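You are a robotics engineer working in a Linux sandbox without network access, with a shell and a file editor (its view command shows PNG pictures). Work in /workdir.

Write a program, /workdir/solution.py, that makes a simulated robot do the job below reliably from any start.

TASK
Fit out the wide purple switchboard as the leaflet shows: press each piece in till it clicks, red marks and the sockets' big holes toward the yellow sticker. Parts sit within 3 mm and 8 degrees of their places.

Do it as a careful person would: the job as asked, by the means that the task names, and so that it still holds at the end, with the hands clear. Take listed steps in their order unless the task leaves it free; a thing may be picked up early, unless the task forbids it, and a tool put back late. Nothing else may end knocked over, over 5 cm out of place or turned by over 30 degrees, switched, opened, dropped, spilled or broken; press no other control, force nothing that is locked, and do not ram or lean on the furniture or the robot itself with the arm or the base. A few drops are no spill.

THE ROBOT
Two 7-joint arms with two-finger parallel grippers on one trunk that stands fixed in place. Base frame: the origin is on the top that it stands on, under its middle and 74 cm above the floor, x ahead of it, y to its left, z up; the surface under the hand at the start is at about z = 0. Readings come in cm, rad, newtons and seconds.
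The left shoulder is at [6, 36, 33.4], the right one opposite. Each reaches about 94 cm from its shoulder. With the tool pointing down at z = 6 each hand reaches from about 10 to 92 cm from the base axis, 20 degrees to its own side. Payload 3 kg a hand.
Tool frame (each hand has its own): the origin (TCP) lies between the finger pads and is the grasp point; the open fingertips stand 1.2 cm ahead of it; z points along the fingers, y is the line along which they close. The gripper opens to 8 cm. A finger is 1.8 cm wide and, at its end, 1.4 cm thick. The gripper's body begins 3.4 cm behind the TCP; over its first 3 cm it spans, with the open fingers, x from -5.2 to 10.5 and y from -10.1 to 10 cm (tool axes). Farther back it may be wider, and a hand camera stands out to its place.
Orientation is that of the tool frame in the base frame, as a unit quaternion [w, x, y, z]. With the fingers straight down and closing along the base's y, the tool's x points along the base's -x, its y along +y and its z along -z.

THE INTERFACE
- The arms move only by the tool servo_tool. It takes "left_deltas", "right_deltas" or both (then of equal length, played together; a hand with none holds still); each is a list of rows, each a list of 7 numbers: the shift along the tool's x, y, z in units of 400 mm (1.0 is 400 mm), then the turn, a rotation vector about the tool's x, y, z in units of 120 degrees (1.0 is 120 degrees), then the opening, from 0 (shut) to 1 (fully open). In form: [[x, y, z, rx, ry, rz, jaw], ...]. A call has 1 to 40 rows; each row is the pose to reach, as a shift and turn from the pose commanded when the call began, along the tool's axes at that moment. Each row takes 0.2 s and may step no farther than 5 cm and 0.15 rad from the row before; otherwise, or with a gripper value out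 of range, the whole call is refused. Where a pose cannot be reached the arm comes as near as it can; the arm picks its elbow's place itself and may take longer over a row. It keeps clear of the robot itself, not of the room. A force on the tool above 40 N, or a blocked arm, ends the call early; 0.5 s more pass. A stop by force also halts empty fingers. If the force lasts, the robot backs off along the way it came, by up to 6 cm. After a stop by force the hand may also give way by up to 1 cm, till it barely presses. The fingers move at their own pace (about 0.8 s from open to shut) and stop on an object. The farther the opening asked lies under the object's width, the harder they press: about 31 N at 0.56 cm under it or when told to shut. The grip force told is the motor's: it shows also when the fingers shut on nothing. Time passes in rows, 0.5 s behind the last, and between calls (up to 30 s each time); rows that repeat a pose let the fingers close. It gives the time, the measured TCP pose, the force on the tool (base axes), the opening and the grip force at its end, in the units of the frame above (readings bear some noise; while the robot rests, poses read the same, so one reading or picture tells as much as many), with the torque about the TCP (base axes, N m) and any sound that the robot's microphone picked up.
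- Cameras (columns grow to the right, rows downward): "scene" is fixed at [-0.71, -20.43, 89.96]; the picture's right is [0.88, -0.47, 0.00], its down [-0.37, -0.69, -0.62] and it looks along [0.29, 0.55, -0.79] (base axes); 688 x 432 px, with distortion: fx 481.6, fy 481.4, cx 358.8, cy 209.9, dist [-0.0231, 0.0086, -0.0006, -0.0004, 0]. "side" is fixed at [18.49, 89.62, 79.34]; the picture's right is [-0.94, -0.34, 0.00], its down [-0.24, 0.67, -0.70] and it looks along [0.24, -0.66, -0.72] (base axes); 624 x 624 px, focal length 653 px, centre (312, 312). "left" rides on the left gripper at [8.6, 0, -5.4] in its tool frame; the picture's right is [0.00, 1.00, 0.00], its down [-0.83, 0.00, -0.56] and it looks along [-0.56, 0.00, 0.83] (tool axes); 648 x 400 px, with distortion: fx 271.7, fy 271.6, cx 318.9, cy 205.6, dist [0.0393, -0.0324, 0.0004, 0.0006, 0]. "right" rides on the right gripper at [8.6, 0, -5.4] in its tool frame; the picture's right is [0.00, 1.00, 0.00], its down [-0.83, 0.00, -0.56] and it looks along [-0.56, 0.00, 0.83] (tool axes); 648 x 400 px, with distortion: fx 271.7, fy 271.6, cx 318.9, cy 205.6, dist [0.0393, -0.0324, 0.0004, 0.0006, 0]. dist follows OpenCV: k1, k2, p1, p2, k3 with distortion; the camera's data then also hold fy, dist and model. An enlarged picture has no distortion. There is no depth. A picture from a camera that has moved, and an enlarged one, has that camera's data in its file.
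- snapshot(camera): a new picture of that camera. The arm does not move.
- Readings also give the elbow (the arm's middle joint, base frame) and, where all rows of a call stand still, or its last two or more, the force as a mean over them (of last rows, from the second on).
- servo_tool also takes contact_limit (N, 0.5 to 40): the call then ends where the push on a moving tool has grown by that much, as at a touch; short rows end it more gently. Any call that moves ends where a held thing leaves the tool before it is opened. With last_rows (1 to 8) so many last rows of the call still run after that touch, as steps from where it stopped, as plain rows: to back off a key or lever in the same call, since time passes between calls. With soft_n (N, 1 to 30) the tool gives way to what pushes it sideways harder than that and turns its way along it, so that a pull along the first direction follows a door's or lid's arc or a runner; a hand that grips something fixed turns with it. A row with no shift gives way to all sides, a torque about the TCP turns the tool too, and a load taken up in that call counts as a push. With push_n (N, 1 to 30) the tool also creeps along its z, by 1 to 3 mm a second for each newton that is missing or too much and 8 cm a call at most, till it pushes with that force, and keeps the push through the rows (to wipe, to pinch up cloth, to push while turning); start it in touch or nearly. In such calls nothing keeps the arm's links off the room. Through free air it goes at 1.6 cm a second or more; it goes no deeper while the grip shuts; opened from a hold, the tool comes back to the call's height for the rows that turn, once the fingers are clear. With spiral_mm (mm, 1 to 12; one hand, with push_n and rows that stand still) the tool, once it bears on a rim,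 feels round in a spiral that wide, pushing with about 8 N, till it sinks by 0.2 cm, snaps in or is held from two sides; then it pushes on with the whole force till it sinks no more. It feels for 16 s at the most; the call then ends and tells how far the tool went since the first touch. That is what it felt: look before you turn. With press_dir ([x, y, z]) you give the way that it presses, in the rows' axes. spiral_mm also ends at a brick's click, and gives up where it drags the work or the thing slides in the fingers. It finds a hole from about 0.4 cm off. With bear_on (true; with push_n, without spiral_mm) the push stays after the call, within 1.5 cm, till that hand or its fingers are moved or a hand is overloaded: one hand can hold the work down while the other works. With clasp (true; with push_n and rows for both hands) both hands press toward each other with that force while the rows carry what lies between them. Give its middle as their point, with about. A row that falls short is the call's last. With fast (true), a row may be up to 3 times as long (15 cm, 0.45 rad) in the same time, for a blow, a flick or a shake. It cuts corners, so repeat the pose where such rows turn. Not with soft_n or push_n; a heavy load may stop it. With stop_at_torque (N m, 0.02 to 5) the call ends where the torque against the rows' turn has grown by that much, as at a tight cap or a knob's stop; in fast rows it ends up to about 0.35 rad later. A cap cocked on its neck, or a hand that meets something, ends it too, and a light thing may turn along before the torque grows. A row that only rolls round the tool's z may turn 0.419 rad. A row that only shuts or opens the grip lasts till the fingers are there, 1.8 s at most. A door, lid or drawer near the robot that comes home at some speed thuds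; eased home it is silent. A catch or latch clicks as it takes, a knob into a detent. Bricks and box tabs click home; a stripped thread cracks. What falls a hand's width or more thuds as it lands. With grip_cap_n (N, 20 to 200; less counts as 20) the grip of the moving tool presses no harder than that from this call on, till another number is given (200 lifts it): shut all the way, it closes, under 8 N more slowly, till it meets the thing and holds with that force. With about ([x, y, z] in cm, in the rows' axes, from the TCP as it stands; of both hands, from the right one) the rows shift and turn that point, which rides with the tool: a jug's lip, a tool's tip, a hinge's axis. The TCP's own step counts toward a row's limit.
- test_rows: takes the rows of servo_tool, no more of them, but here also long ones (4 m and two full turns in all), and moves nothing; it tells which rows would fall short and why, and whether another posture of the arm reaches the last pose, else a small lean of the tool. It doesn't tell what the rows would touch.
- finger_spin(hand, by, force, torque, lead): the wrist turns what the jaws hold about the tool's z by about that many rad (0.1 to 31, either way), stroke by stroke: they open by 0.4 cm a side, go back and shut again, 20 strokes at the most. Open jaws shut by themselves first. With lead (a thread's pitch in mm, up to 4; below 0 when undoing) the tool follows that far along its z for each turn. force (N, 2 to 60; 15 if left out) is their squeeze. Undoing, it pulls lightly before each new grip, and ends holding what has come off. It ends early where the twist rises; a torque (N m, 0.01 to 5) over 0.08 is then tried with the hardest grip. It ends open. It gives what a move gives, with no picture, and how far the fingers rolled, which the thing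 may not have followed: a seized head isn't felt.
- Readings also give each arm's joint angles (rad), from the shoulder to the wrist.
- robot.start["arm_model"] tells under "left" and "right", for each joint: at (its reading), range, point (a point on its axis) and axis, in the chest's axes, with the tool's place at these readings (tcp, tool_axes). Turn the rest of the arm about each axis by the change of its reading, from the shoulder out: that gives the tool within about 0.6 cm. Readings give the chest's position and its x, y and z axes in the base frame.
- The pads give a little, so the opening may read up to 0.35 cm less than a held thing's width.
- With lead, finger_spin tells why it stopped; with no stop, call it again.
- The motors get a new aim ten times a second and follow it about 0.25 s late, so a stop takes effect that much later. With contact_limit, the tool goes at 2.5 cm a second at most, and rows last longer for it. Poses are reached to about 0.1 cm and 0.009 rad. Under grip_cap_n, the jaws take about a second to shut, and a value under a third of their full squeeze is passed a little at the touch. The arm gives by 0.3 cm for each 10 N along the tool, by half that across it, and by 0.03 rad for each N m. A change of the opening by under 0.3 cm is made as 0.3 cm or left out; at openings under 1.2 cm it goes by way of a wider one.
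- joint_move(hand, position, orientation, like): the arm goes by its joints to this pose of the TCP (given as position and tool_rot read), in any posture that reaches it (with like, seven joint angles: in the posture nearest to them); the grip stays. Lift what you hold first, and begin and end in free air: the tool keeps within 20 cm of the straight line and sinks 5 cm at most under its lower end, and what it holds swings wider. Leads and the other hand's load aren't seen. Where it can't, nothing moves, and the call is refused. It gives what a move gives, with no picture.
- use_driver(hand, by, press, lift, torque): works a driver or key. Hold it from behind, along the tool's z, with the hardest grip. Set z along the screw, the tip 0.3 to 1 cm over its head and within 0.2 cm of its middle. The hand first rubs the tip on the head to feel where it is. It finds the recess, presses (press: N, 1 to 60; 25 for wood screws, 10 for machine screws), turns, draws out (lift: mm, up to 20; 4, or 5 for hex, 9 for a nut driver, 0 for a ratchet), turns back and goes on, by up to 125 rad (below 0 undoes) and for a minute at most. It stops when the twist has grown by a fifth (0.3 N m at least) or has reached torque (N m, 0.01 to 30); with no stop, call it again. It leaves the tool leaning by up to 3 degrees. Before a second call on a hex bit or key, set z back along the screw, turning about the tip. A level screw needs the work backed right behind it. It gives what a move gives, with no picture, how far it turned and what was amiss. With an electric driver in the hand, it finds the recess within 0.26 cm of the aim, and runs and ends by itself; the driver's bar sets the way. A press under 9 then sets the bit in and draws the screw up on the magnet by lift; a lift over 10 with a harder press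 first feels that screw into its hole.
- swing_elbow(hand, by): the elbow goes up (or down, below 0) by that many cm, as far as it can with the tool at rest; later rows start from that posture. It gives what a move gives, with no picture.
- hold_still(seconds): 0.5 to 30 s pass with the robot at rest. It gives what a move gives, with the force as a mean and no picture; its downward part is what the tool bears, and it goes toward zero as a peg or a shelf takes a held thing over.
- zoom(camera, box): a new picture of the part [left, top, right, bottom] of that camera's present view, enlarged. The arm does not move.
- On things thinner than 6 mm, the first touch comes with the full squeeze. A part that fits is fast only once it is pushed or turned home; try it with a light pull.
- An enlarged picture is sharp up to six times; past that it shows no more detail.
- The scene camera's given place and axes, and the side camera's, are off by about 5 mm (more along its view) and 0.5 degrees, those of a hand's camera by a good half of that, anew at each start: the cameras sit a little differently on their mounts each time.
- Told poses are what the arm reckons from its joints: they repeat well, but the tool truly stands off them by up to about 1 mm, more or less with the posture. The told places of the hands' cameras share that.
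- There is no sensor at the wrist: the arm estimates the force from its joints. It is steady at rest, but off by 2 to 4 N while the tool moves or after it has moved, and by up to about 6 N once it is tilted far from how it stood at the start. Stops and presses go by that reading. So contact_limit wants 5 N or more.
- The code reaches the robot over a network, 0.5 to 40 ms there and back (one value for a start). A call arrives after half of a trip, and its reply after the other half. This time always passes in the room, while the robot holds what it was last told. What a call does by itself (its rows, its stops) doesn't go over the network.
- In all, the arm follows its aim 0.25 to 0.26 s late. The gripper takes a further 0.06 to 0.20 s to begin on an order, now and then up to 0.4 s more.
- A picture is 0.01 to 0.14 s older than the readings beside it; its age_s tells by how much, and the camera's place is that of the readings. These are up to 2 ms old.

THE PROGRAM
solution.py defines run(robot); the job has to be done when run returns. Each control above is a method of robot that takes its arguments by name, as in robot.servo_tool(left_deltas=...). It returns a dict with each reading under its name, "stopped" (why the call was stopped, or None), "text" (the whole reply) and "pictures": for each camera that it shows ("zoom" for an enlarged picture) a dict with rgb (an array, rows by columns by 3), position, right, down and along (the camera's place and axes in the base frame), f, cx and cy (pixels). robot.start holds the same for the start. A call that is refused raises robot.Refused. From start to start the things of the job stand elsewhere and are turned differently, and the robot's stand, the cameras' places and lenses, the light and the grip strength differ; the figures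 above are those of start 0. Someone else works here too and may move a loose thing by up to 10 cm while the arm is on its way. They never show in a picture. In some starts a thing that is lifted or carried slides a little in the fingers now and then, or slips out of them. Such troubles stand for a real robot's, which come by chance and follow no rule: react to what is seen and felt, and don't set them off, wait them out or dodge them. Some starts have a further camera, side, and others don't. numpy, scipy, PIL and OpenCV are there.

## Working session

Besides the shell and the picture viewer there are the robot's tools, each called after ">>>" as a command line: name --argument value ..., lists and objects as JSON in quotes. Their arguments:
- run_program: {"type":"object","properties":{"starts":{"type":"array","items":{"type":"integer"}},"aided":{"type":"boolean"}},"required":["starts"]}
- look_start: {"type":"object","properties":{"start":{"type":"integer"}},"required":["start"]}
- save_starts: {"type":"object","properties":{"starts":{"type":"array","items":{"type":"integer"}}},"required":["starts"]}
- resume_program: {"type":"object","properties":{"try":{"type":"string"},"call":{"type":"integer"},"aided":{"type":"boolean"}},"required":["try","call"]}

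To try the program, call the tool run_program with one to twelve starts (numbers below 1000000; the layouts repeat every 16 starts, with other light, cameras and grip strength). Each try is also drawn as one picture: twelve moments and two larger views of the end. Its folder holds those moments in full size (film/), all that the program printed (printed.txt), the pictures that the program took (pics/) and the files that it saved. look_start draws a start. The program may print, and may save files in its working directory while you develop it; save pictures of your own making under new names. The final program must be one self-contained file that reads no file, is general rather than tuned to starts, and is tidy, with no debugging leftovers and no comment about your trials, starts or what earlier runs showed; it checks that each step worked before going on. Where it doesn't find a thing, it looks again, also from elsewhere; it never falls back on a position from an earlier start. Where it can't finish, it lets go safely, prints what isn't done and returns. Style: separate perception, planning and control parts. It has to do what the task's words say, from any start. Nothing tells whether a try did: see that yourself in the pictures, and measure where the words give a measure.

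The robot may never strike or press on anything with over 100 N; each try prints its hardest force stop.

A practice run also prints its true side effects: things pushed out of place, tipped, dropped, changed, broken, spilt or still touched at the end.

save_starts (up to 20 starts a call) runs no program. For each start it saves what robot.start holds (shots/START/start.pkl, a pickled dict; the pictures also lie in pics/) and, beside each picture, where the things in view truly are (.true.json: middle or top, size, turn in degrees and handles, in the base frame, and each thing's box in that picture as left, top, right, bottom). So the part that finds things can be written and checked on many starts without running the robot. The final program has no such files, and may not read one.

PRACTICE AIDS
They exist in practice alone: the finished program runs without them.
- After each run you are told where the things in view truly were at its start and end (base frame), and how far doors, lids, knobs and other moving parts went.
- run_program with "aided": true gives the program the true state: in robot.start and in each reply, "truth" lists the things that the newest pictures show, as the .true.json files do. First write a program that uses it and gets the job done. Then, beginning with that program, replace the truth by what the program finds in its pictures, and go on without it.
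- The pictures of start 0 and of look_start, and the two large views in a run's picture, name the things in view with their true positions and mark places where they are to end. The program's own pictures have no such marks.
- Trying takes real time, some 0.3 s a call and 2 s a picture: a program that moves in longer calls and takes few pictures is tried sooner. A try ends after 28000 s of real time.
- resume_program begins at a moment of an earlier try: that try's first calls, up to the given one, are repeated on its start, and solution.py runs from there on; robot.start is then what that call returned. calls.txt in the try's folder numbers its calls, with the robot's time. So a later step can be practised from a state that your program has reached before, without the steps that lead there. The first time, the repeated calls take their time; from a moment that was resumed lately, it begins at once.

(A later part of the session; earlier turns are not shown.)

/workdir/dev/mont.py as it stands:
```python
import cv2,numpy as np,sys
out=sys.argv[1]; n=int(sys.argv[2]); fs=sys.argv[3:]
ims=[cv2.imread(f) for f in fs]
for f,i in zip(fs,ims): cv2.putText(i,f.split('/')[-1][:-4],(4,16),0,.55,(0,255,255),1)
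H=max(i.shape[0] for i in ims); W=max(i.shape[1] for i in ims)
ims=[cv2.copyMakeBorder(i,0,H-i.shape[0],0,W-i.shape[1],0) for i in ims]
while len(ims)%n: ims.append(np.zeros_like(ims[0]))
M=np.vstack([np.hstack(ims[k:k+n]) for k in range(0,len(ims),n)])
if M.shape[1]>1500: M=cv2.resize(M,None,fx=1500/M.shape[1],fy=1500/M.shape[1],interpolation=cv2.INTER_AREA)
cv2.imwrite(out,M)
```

View /tmp/a.png

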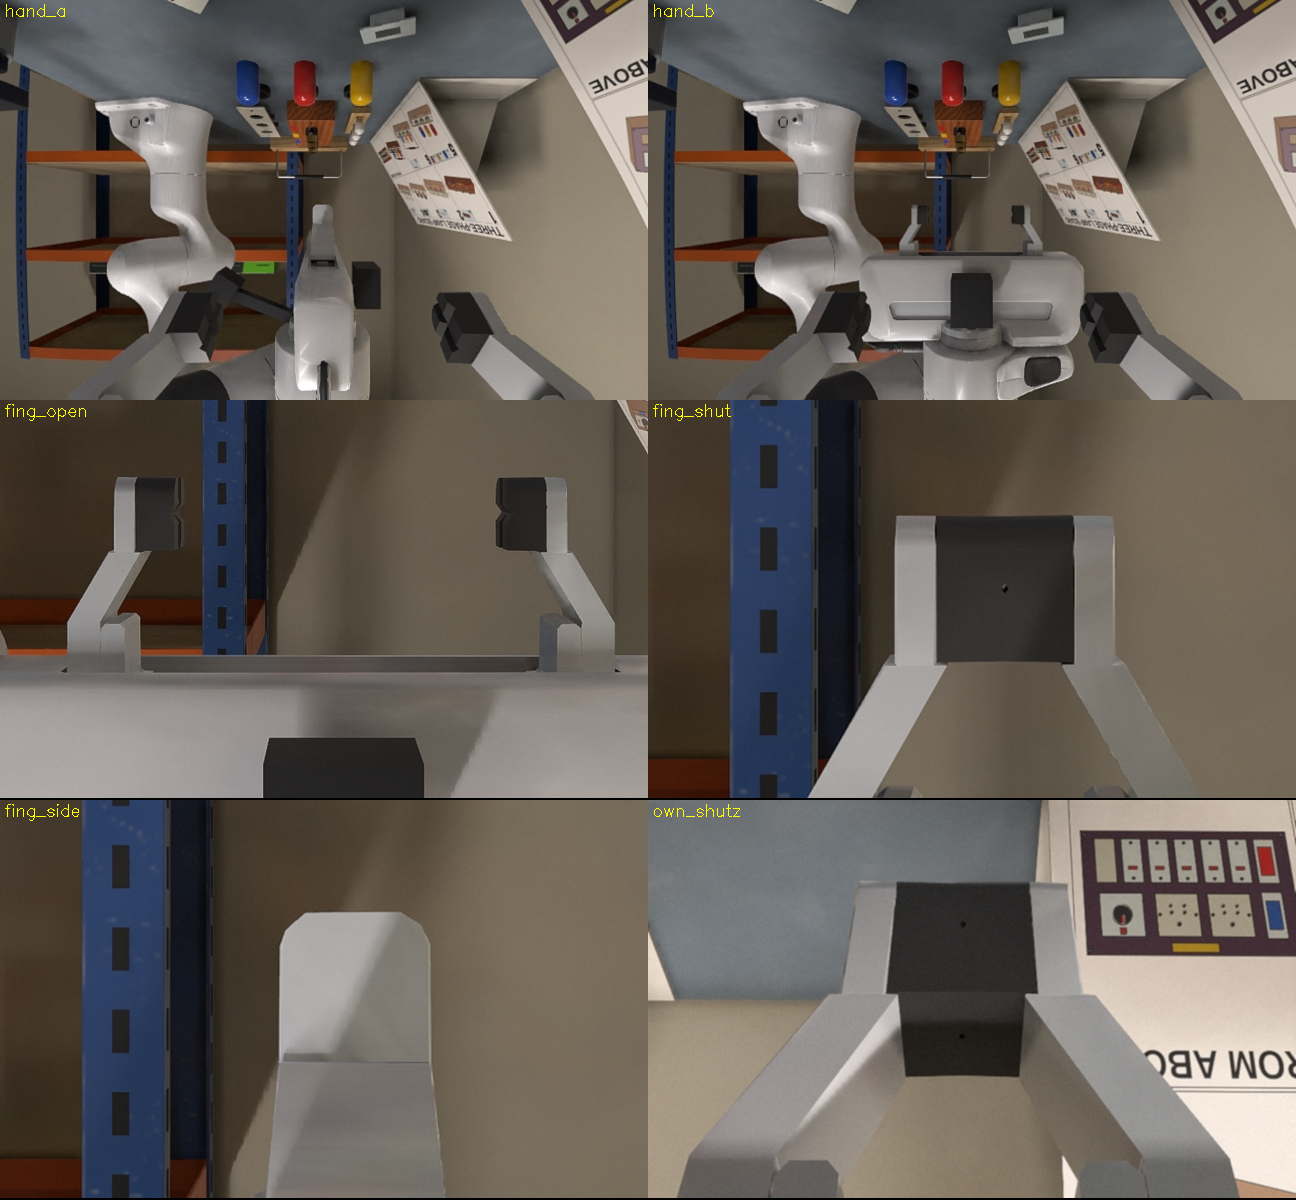

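View /tmp/b.png

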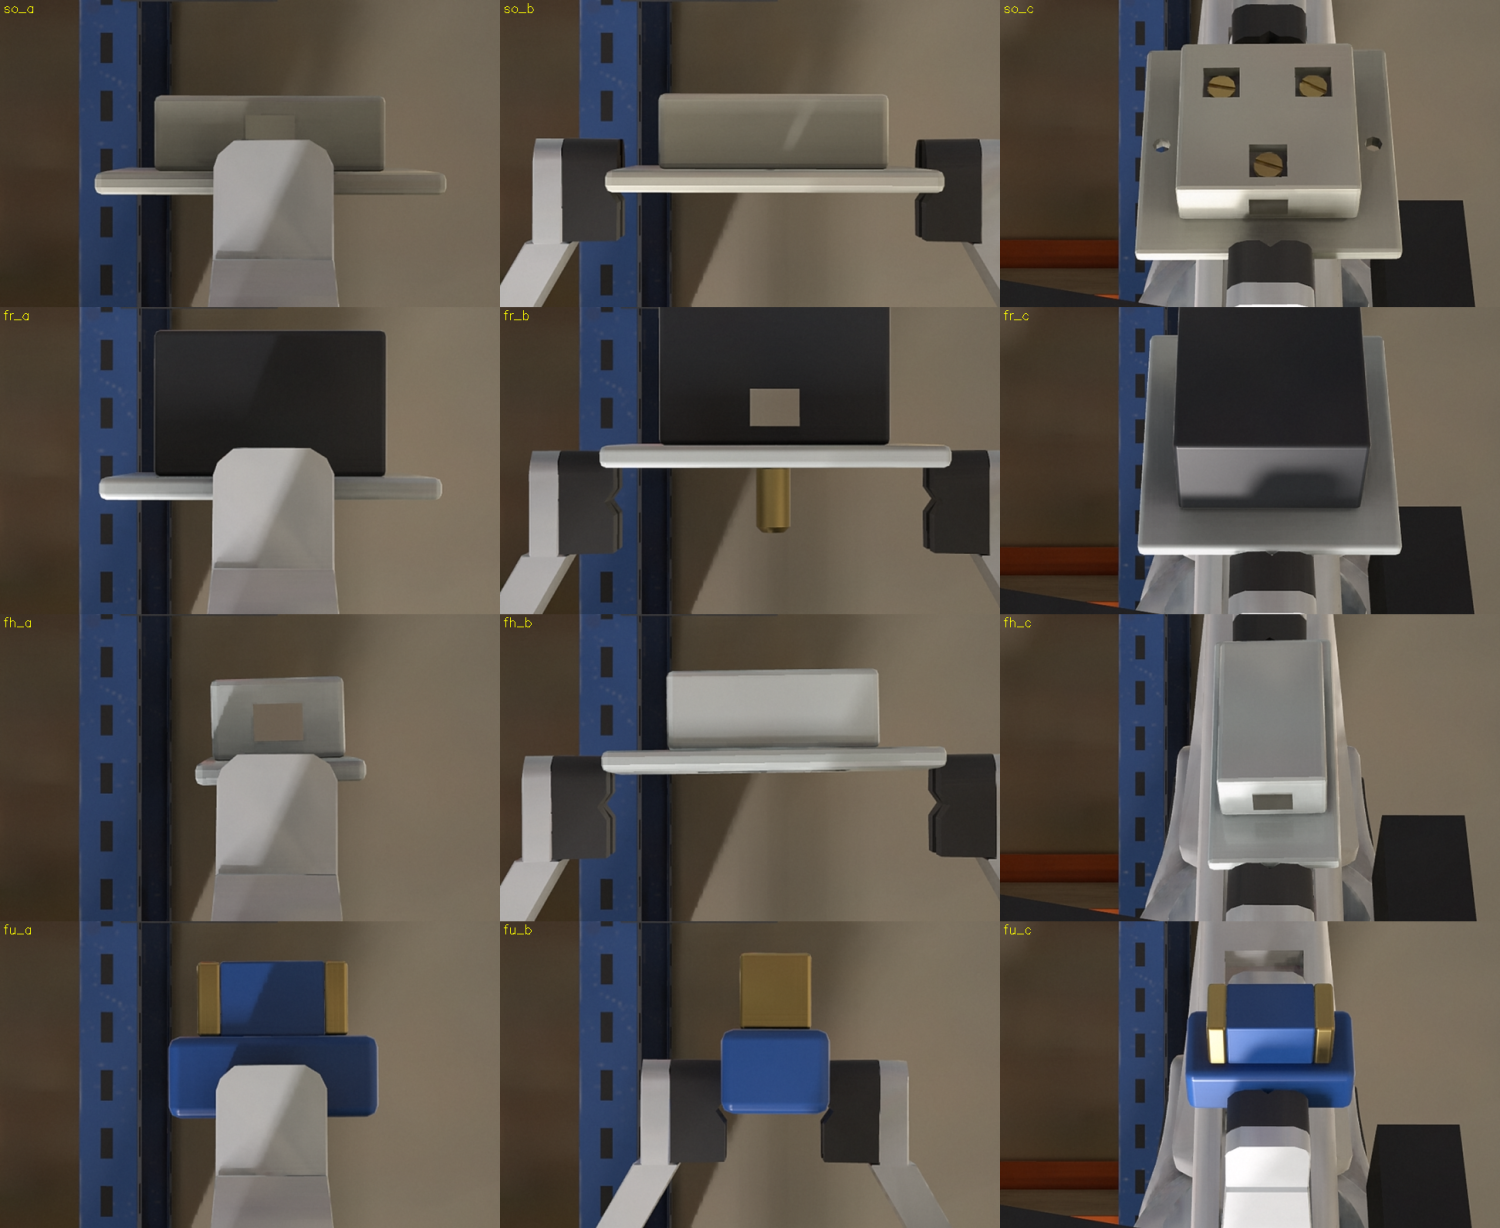

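View /tmp/c.png

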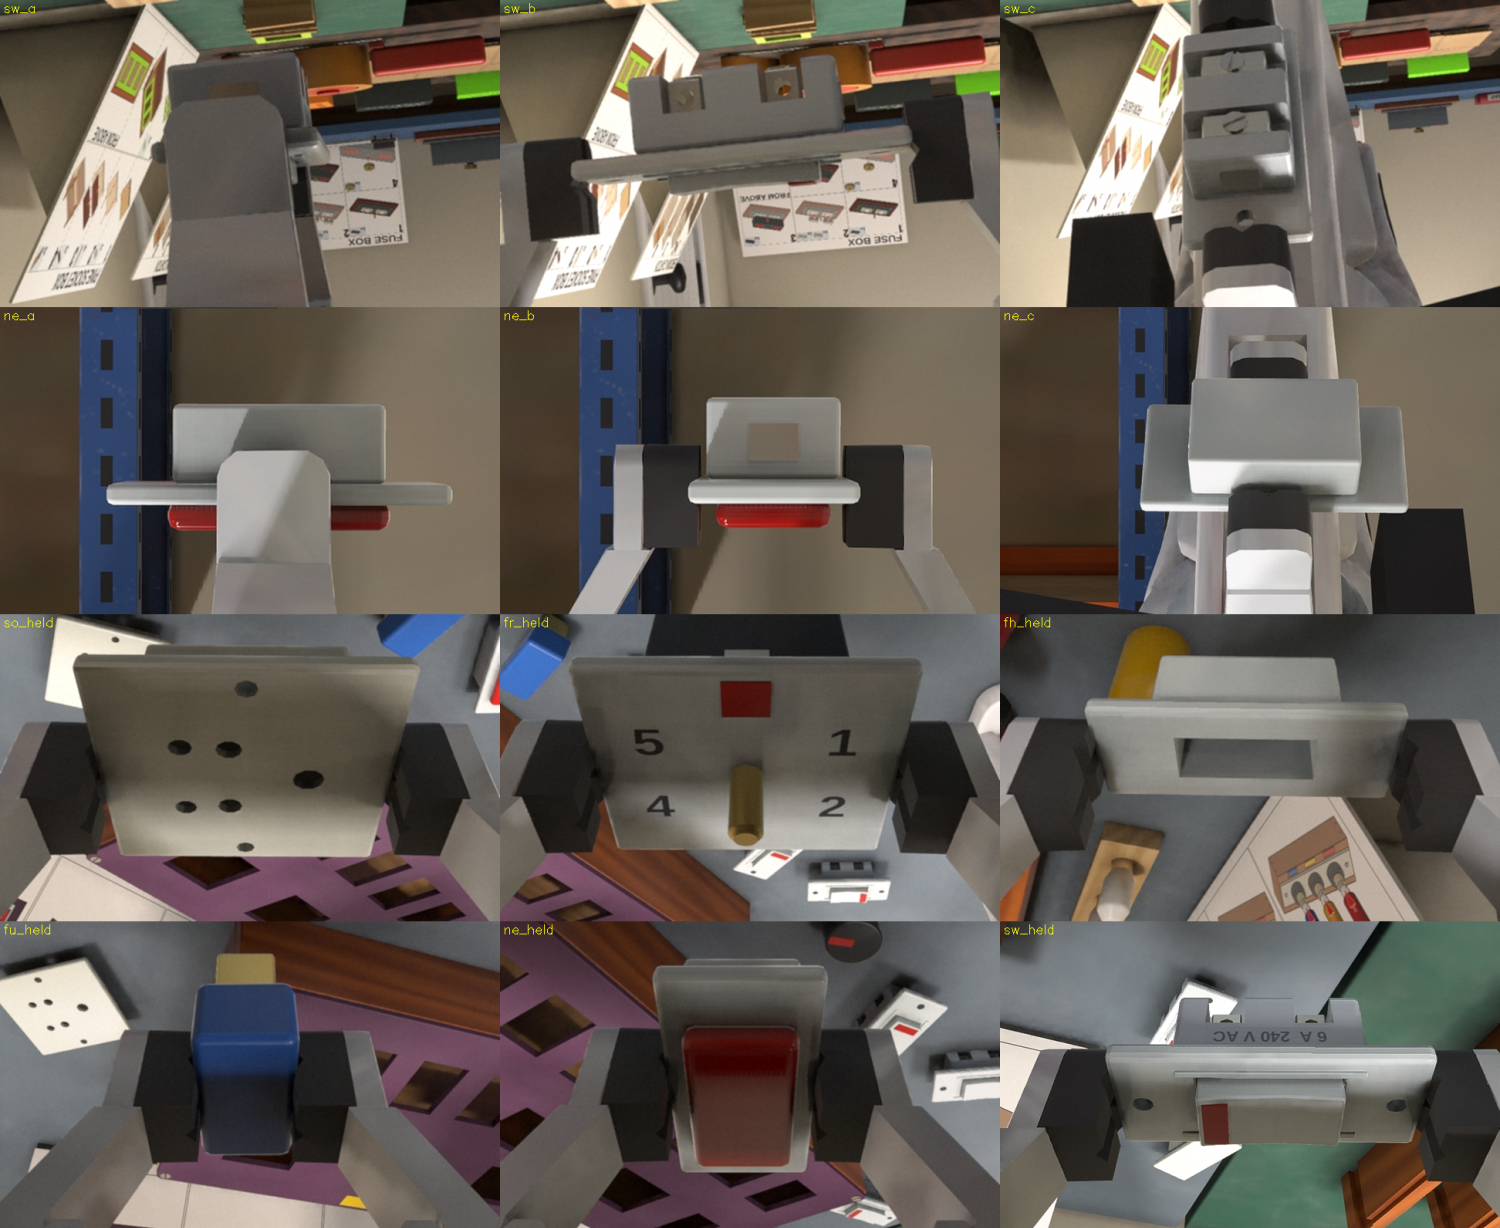

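View /workdir/runs/005_start0/film.png

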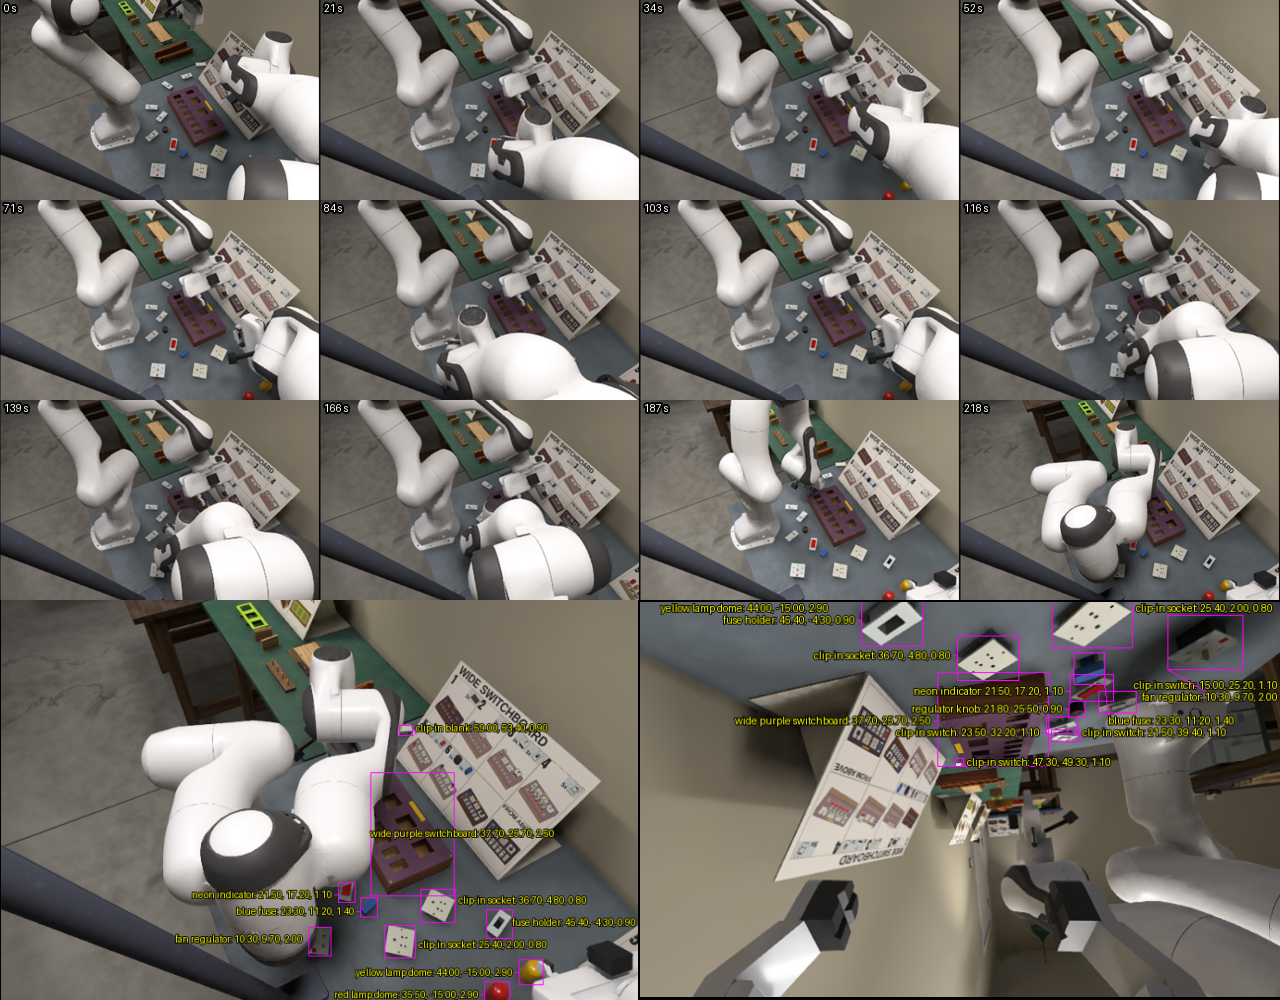

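```bash
cd /workdir; cat > dev/k1.py <<'E'
import pickle,numpy as np,json,glob
from scipy.spatial.transform import Rotation as Rot
np.set_printoptions(precision=3,suppress=True,linewidth=160)
st=pickle.load(open('shots/0/start.pkl','rb'))
def fk(m,q):
    R=np.eye(3);t=np.zeros(3);P=[];A=[]
    for i in range(7):
        a=np.array(m['axis'][i]);a/=np.linalg.norm(a);p=np.array(m['point'][i])
        P.append(R@p+t);A.append(R@a)
        r=Rot.from_rotvec(a*(q[i]-m['at'][i])).as_matrix()
        t=t+R@(p-r@p);R=R@r
    return np.array(P)+[0,0,33.4],np.array(A),R@m['tcp']+t+[0,0,33.4],R@np.array(m['tool_axes']).T
for h in('left','right'):
    m=st['arm_model'][h]
    print(h,m['range']); print(*fk(m,np.zeros(7)),sep='\n')
print(fk(st['arm_model']['right'],[1.255, -1.04, -1.311, 2.995, -0.438, 0.365, -0.869]))
print(fk(st['arm_model']['right'],[0.031, 0.789, 1.328, 2.452, -1.134, 0.862, -0.353]))
print(fk(st['arm_model']['left'],[-0.81, 0.309, 0.141, 2.815, -1.117, 0.047, 0.805]))
E
python3 dev/k1.py; python3 dev/mont.py /tmp/a.png 3 shots/{1,2,3,6,8,11}/pics/000_side.png
```

```text
left [[-2.86234, 2.86234], [-1.72788, 1.72788], [-2.86234, 2.86234], [0.10472, 3.03687], [-2.86234, 2.86234], [-0.57596, 3.12414], [-3.64774, 2.07694]]
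[[  6.     36.     33.4  ]
 [  6.     36.     33.4  ]
 [  6.005  35.998  65.   ]
 [ 14.251  36.001  65.003]
 [  5.999  36.003 103.4  ]
 [  5.999  36.003 103.4  ]
 [ -2.805  35.996 114.097]]
[[ 0.  0. -1.]
 [ 0.  1.  0.]
 [ 0.  0. -1.]
 [-0.  1.  0.]
 [ 0. -0. -1.]
 [-0.  1. -0.]
 [ 0. -0. -1.]]
[ -2.808  35.998 124.097]
[[ 1. -0. -0.]
 [ 0.  1.  0.]
 [ 0. -0.  1.]]
right [[-2.86234, 2.86234], [-1.72788, 1.72788], [-2.86234, 2.86234], [0.10472, 3.03687], [-2.86234, 2.86234], [-0.57596, 3.12414], [-3.64774, 2.07694]]
[[  6.    -36.     33.4  ]
 [  6.    -36.     33.4  ]
 [  6.006 -36.002  65.001]
 [ 14.25  -35.995  65.006]
 [  6.002 -36.004 103.409]
 [  6.002 -36.004 103.409]
 [ -2.796 -36.006 114.108]]
[[ 0.  0.  1.]
 [-0.  1.  0.]
 [ 0.  0.  1.]
 [-0.  1.  0.]
 [-0. -0.  1.]
 [-0.  1.  0.]
 [-0. -0.  1.]]
[ -2.796 -36.006 124.108]
[[ 1. -0. -0.]
 [ 0.  1. -0.]
 [ 0.  0.  1.]]
(array([[  6.   , -36.   ,  33.4  ],
       [  6.   , -36.   ,  33.4  ],
       [ -2.46 , -61.903,  49.402],
       [  5.444, -63.36 ,  51.236],
       [ 28.503, -35.639,  35.657],
       [ 28.503, -35.639,  35.657],
       [ 37.276, -25.484,  32.226]]), array([[ 0.   ,  0.   ,  1.   ],
       [-0.951,  0.311,  0.   ],
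       [-0.268, -0.82 ,  0.506],
       [-0.092,  0.545,  0.833],
       [ 0.405,  0.785, -0.468],
       [-0.469,  0.618,  0.63 ],
       [ 0.098,  0.746, -0.659]]), array([ 38.258, -18.023,  25.64 ]), array([[-0.208, -0.973,  0.098],
       [-0.632,  0.21 ,  0.746],
       [-0.747,  0.093, -0.659]]))
(array([[  6.   , -36.   ,  33.4  ],
       [  6.   , -36.   ,  33.4  ],
       [ 28.419, -35.305,  55.661],
       [ 29.566, -27.262,  54.262],
       [ 16.564,   2.241,  31.826],
       [ 16.564,   2.241,  31.826],
       [ 11.241,   9.225,  21.113]]), array([[ 0.   ,  0.   ,  1.   ],
       [-0.031,  1.   ,  0.   ],
       [ 0.709,  0.022,  0.705],
       [-0.691,  0.219,  0.689],
       [-0.459,  0.604, -0.652],
       [-0.799, -0.602,  0.005],
       [-0.003, -0.004, -1.   ]]), array([11.214,  9.184, 11.113]), array([[ 0.841, -0.541, -0.003],
       [-0.541, -0.841, -0.004],
       [-0.   ,  0.005, -1.   ]]))
(array([[ 6.   , 36.   , 33.4  ],
       [ 6.   , 36.   , 33.4  ],
       [12.63 , 42.962, 63.502],
       [18.831, 47.799, 61.022],
       [26.9  , 52.178, 22.837],
       [26.9  , 52.178, 22.837],
       [34.86 , 48.411, 12.142]]), array([[ 0.   ,  0.   , -1.   ],
       [-0.724,  0.69 ,  0.   ],
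       [-0.21 , -0.22 , -0.953],
       [-0.625,  0.78 , -0.043],
       [-0.043,  0.02 ,  0.999],
       [ 0.427,  0.904, -0.   ],
       [-0.   ,  0.   ,  1.   ]]), array([34.865, 48.409,  2.142]), array([[-0.934, -0.356,  0.   ],
       [-0.356,  0.934, -0.   ],
       [-0.   , -0.   , -1.   ]]))
```

View /tmp/a.png

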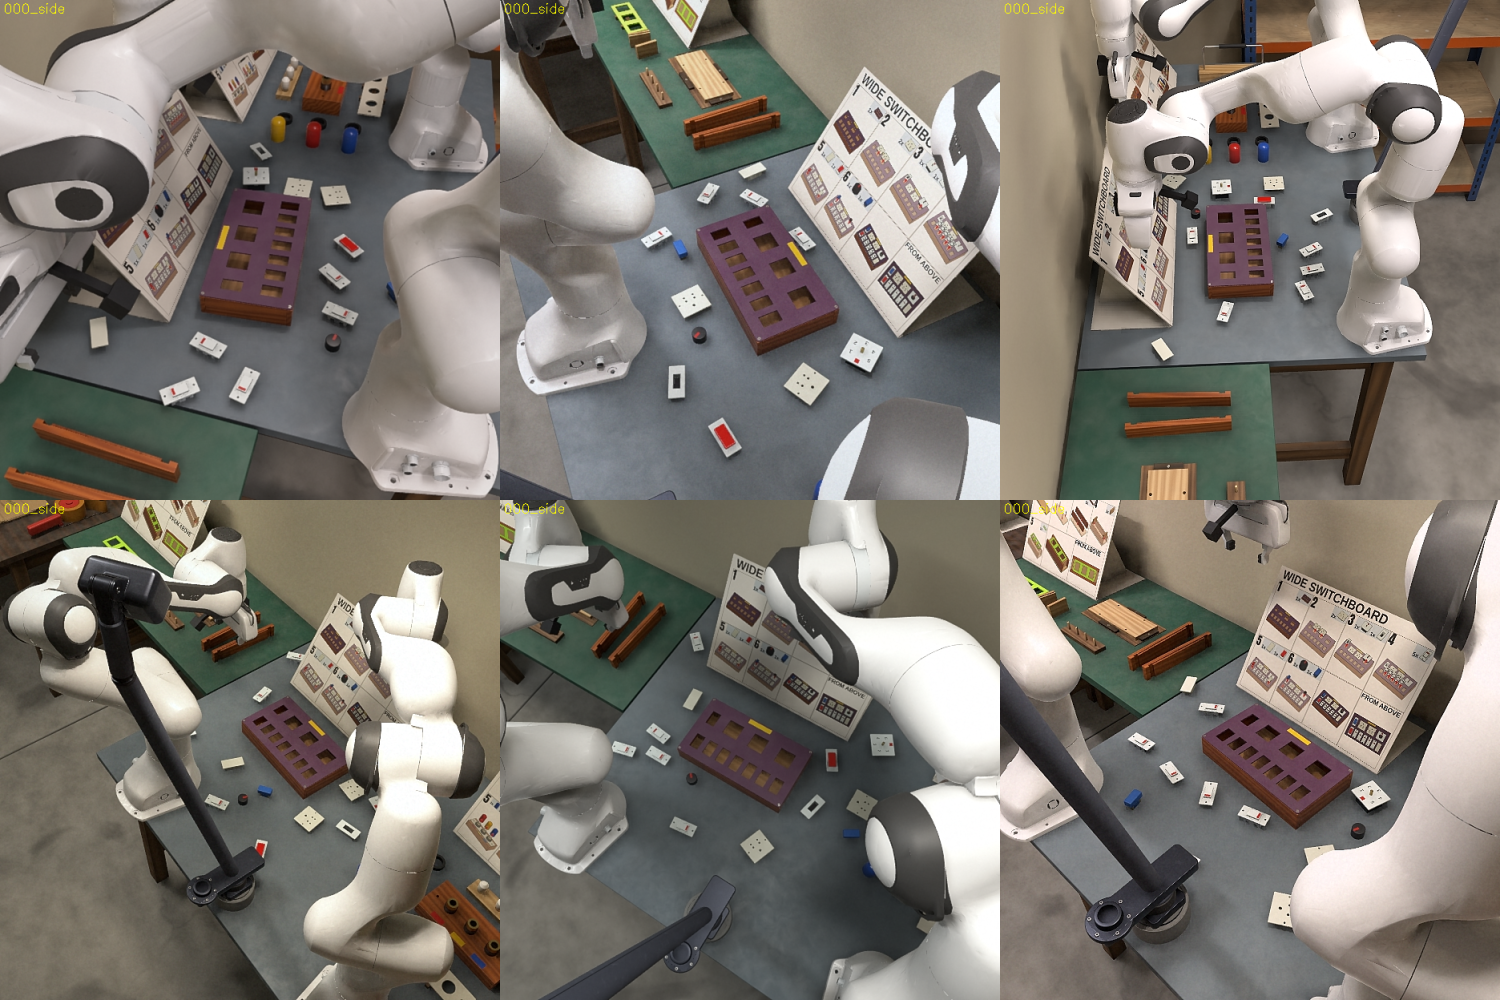

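```bash
cd /workdir; cat > dev/kin.py <<'E'
import numpy as np
def rot(axis, angle):
    angle = np.asarray(angle, float)
    c, s = np.cos(angle), np.sin(angle)
    i, j = (axis + 1) % 3, (axis + 2) % 3
    m = np.zeros(angle.shape + (3, 3))
    m[..., axis, axis] = 1
    m[..., i, i] = m[..., j, j] = c
    m[..., j, i], m[..., i, j] = s, -s
    return m
U=np.array([8.25,0,31.6]);V=np.array([-8.25,0,38.4]);Wt=np.array([-8.8,0,20.7])
LO=np.array([-2.86234,-1.72788,-2.86234,0.10472,-2.86234,-0.57596,-3.64774]);HI=np.array([2.86234,1.72788,2.86234,3.03687,2.86234,3.12414,2.07694])
SPH=[(0,0,-8,0,5.7),(0,0,-3,0,5.7),(0,0,-2,-7,5.7),(0,0,0,-12,5.7),(0,0,0,-17,5.7),
(1,0,3,0,5.7),(1,0,8,0,5.7),(1,0,2,7,5.7),(1,0,0,12,5.7),(1,0,0,17,5.7),
(2,0,0,21.6,5.7),(2,2,1,26,5.3),(2,8.2,6,31.6,5.5),(2,8.2,2,31.6,5.5),
(3,8.2,-2,31.6,5.5),(3,8.2,-6,31.6,5.5),(3,0,0,41.1,5.7),(3,2,-1,37,5.3),
(4,0,0,47,5.7),(4,0,4.5,52,5),(4,0,8,57,3.5),(4,0,9,62,3.5),(4,0,5,70,5.5),(4,0,8,70,5),
(5,0,0,70,5.3),(5,-8.8,0,66,4.8),(5,-8.8,0,71,4.8),(6,-8.8,0,77,4.6)]
SPH=np.array(SPH)
class Kin:
    def __init__(s,h):
        s.S=np.array([6,36 if h=='left' else -36,33.4]); s.sg=np.array([-1,1,-1,1,-1,1,-1] if h=='left' else [1]*7)
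    def frames(s,q):
        q=np.atleast_2d(q)*s.sg; Rs=[];R=np.eye(3)
        for i in range(7):
            R=R@rot(2 if i%2==0 else 1,q[:,i]);Rs.append(R)
        E=s.S+Rs[2]@U; W=E+Rs[3]@V; T=W+Rs[5]@Wt
        S=np.broadcast_to(s.S,E.shape)
        O=[S,S,S,E-Rs[3]@U,W-Rs[4]@(U+V),W-Rs[5]@(U+V),T-Rs[6]@(U+V+Wt)]
        return np.stack(Rs,1),np.stack(O,1),T
    def spheres(s,q):
        R,O,T=s.frames(q);k=SPH[:,0].astype(int)
        return np.einsum('nkij,kj->nki',R[:,k],SPH[:,1:4])+O[:,k]
    def ik(s,p,R,q7=None):
        if q7 is None:q7=np.linspace(LO[6],HI[6],115)
        q7=q7*s.sg[6]
        R6=R@rot(2,-q7); W=p-R6@Wt-s.S; d2=(W*W).sum(1)
        c=(d2-U@U-V@V)/(2*np.linalg.norm(U)*np.linalg.norm(V))
        out=[]
        with np.errstate(invalid='ignore'):
            q4=np.arctan2(U[0],U[2])-np.arctan2(V[0],V[2])+np.arccos(c)
            W4=rot(1,-q4)@U+V; W6=np.einsum('nji,nj->ni',R6,W)
            for sg in(1,-1):
                q6=-np.arctan2(W6[:,0],W6[:,2])+sg*np.arccos(W4[:,2]/np.hypot(W6[:,0],W6[:,2]))
                q6=(q6+1.8)%(2*np.pi)-1.8
                W5=np.einsum('nij,nj->ni',rot(1,q6),W6)
                q5=np.arctan2(0*q6,W4[:,0])-np.arctan2(W5[:,1],W5[:,0]); q5=(q5+np.pi)%(2*np.pi)-np.pi
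                R3=R6@rot(1,-q6)@rot(2,-q5)@rot(1,-q4)
                for f in(1,-1):
                    q2=f*np.arccos(np.clip(R3[:,2,2],-1,1)); q1=np.arctan2(f*R3[:,1,2],f*R3[:,0,2]); q3=np.arctan2(f*R3[:,2,1],-f*R3[:,2,0])
                    out.append(np.stack([q1,q2,q3,q4,q5,q6,q7],1)*s.sg)
            q=np.concatenate(out)
            return q[((q>LO)&(q<HI)).all(1)]
E
cat > dev/k2.py <<'E'
import sys;sys.path.insert(0,'dev')
from kin import *
import pickle,cv2
np.set_printoptions(precision=3,suppress=True,linewidth=160)
for s,c in [(6,'side'),(4,'scene'),(1,'scene'),(11,'side')]:
    st=pickle.load(open(f'shots/{s}/start.pkl','rb'))
    p=st['pictures'][c]; im=p['rgb'][...,::-1].copy(); M=np.array([p['right'],p['down'],p['along']])
    def circ(P,r,col):
        v=M@(P-p['position'])
        if v[2]>5: cv2.circle(im,(int(p['f']*v[0]/v[2]+p['cx']),int(p['f']*v[1]/v[2]+p['cy'])),int(p['f']*r/v[2]),col,1)
    for h in('left','right'):
        k=Kin(h); q=np.array(st[h+'_joint angles']); R,O,T=k.frames(q)
        sol=k.ik(T[0],R[0,6],q[6:7]); print(T,st[h+'_position'],np.abs(sol-q).max(1))
        for P,r in zip(k.spheres(q)[0],SPH[:,4]): circ(P,r,(0,255,0))
    for z in range(0,100,10): circ(np.array([0,0,z]),2,(0,0,255))
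    cv2.imwrite(f'/tmp/o{s}.png',im)
E
python3 dev/k2.py; python3 dev/mont.py /tmp/a.png 2 /tmp/o6.png /tmp/o11.png /tmp/o4.png /tmp/o1.png
```

```text
[[33.747 49.163 28.299]] [33.7, 49.16, 28.26] [0.]
[[55.469 10.042 33.498]] [55.47, 10.0, 33.51] [0.]
[[43.088 35.669 33.015]] [43.1, 35.72, 32.99] [0.]
[[58.153 -6.958 30.356]] [58.16, -6.96, 30.39] [0.]
[[45.853 49.172 31.81 ]] [45.81, 49.24, 31.81] [0.]
[[54.149  1.187 25.488]] [54.1, 1.28, 25.41] [0.]
[[56.032 32.633 33.692]] [56.0, 32.63, 33.66] [0.]
[[ 62.351 -17.031  28.972]] [62.36, -17.03, 29.03] [0.]
```

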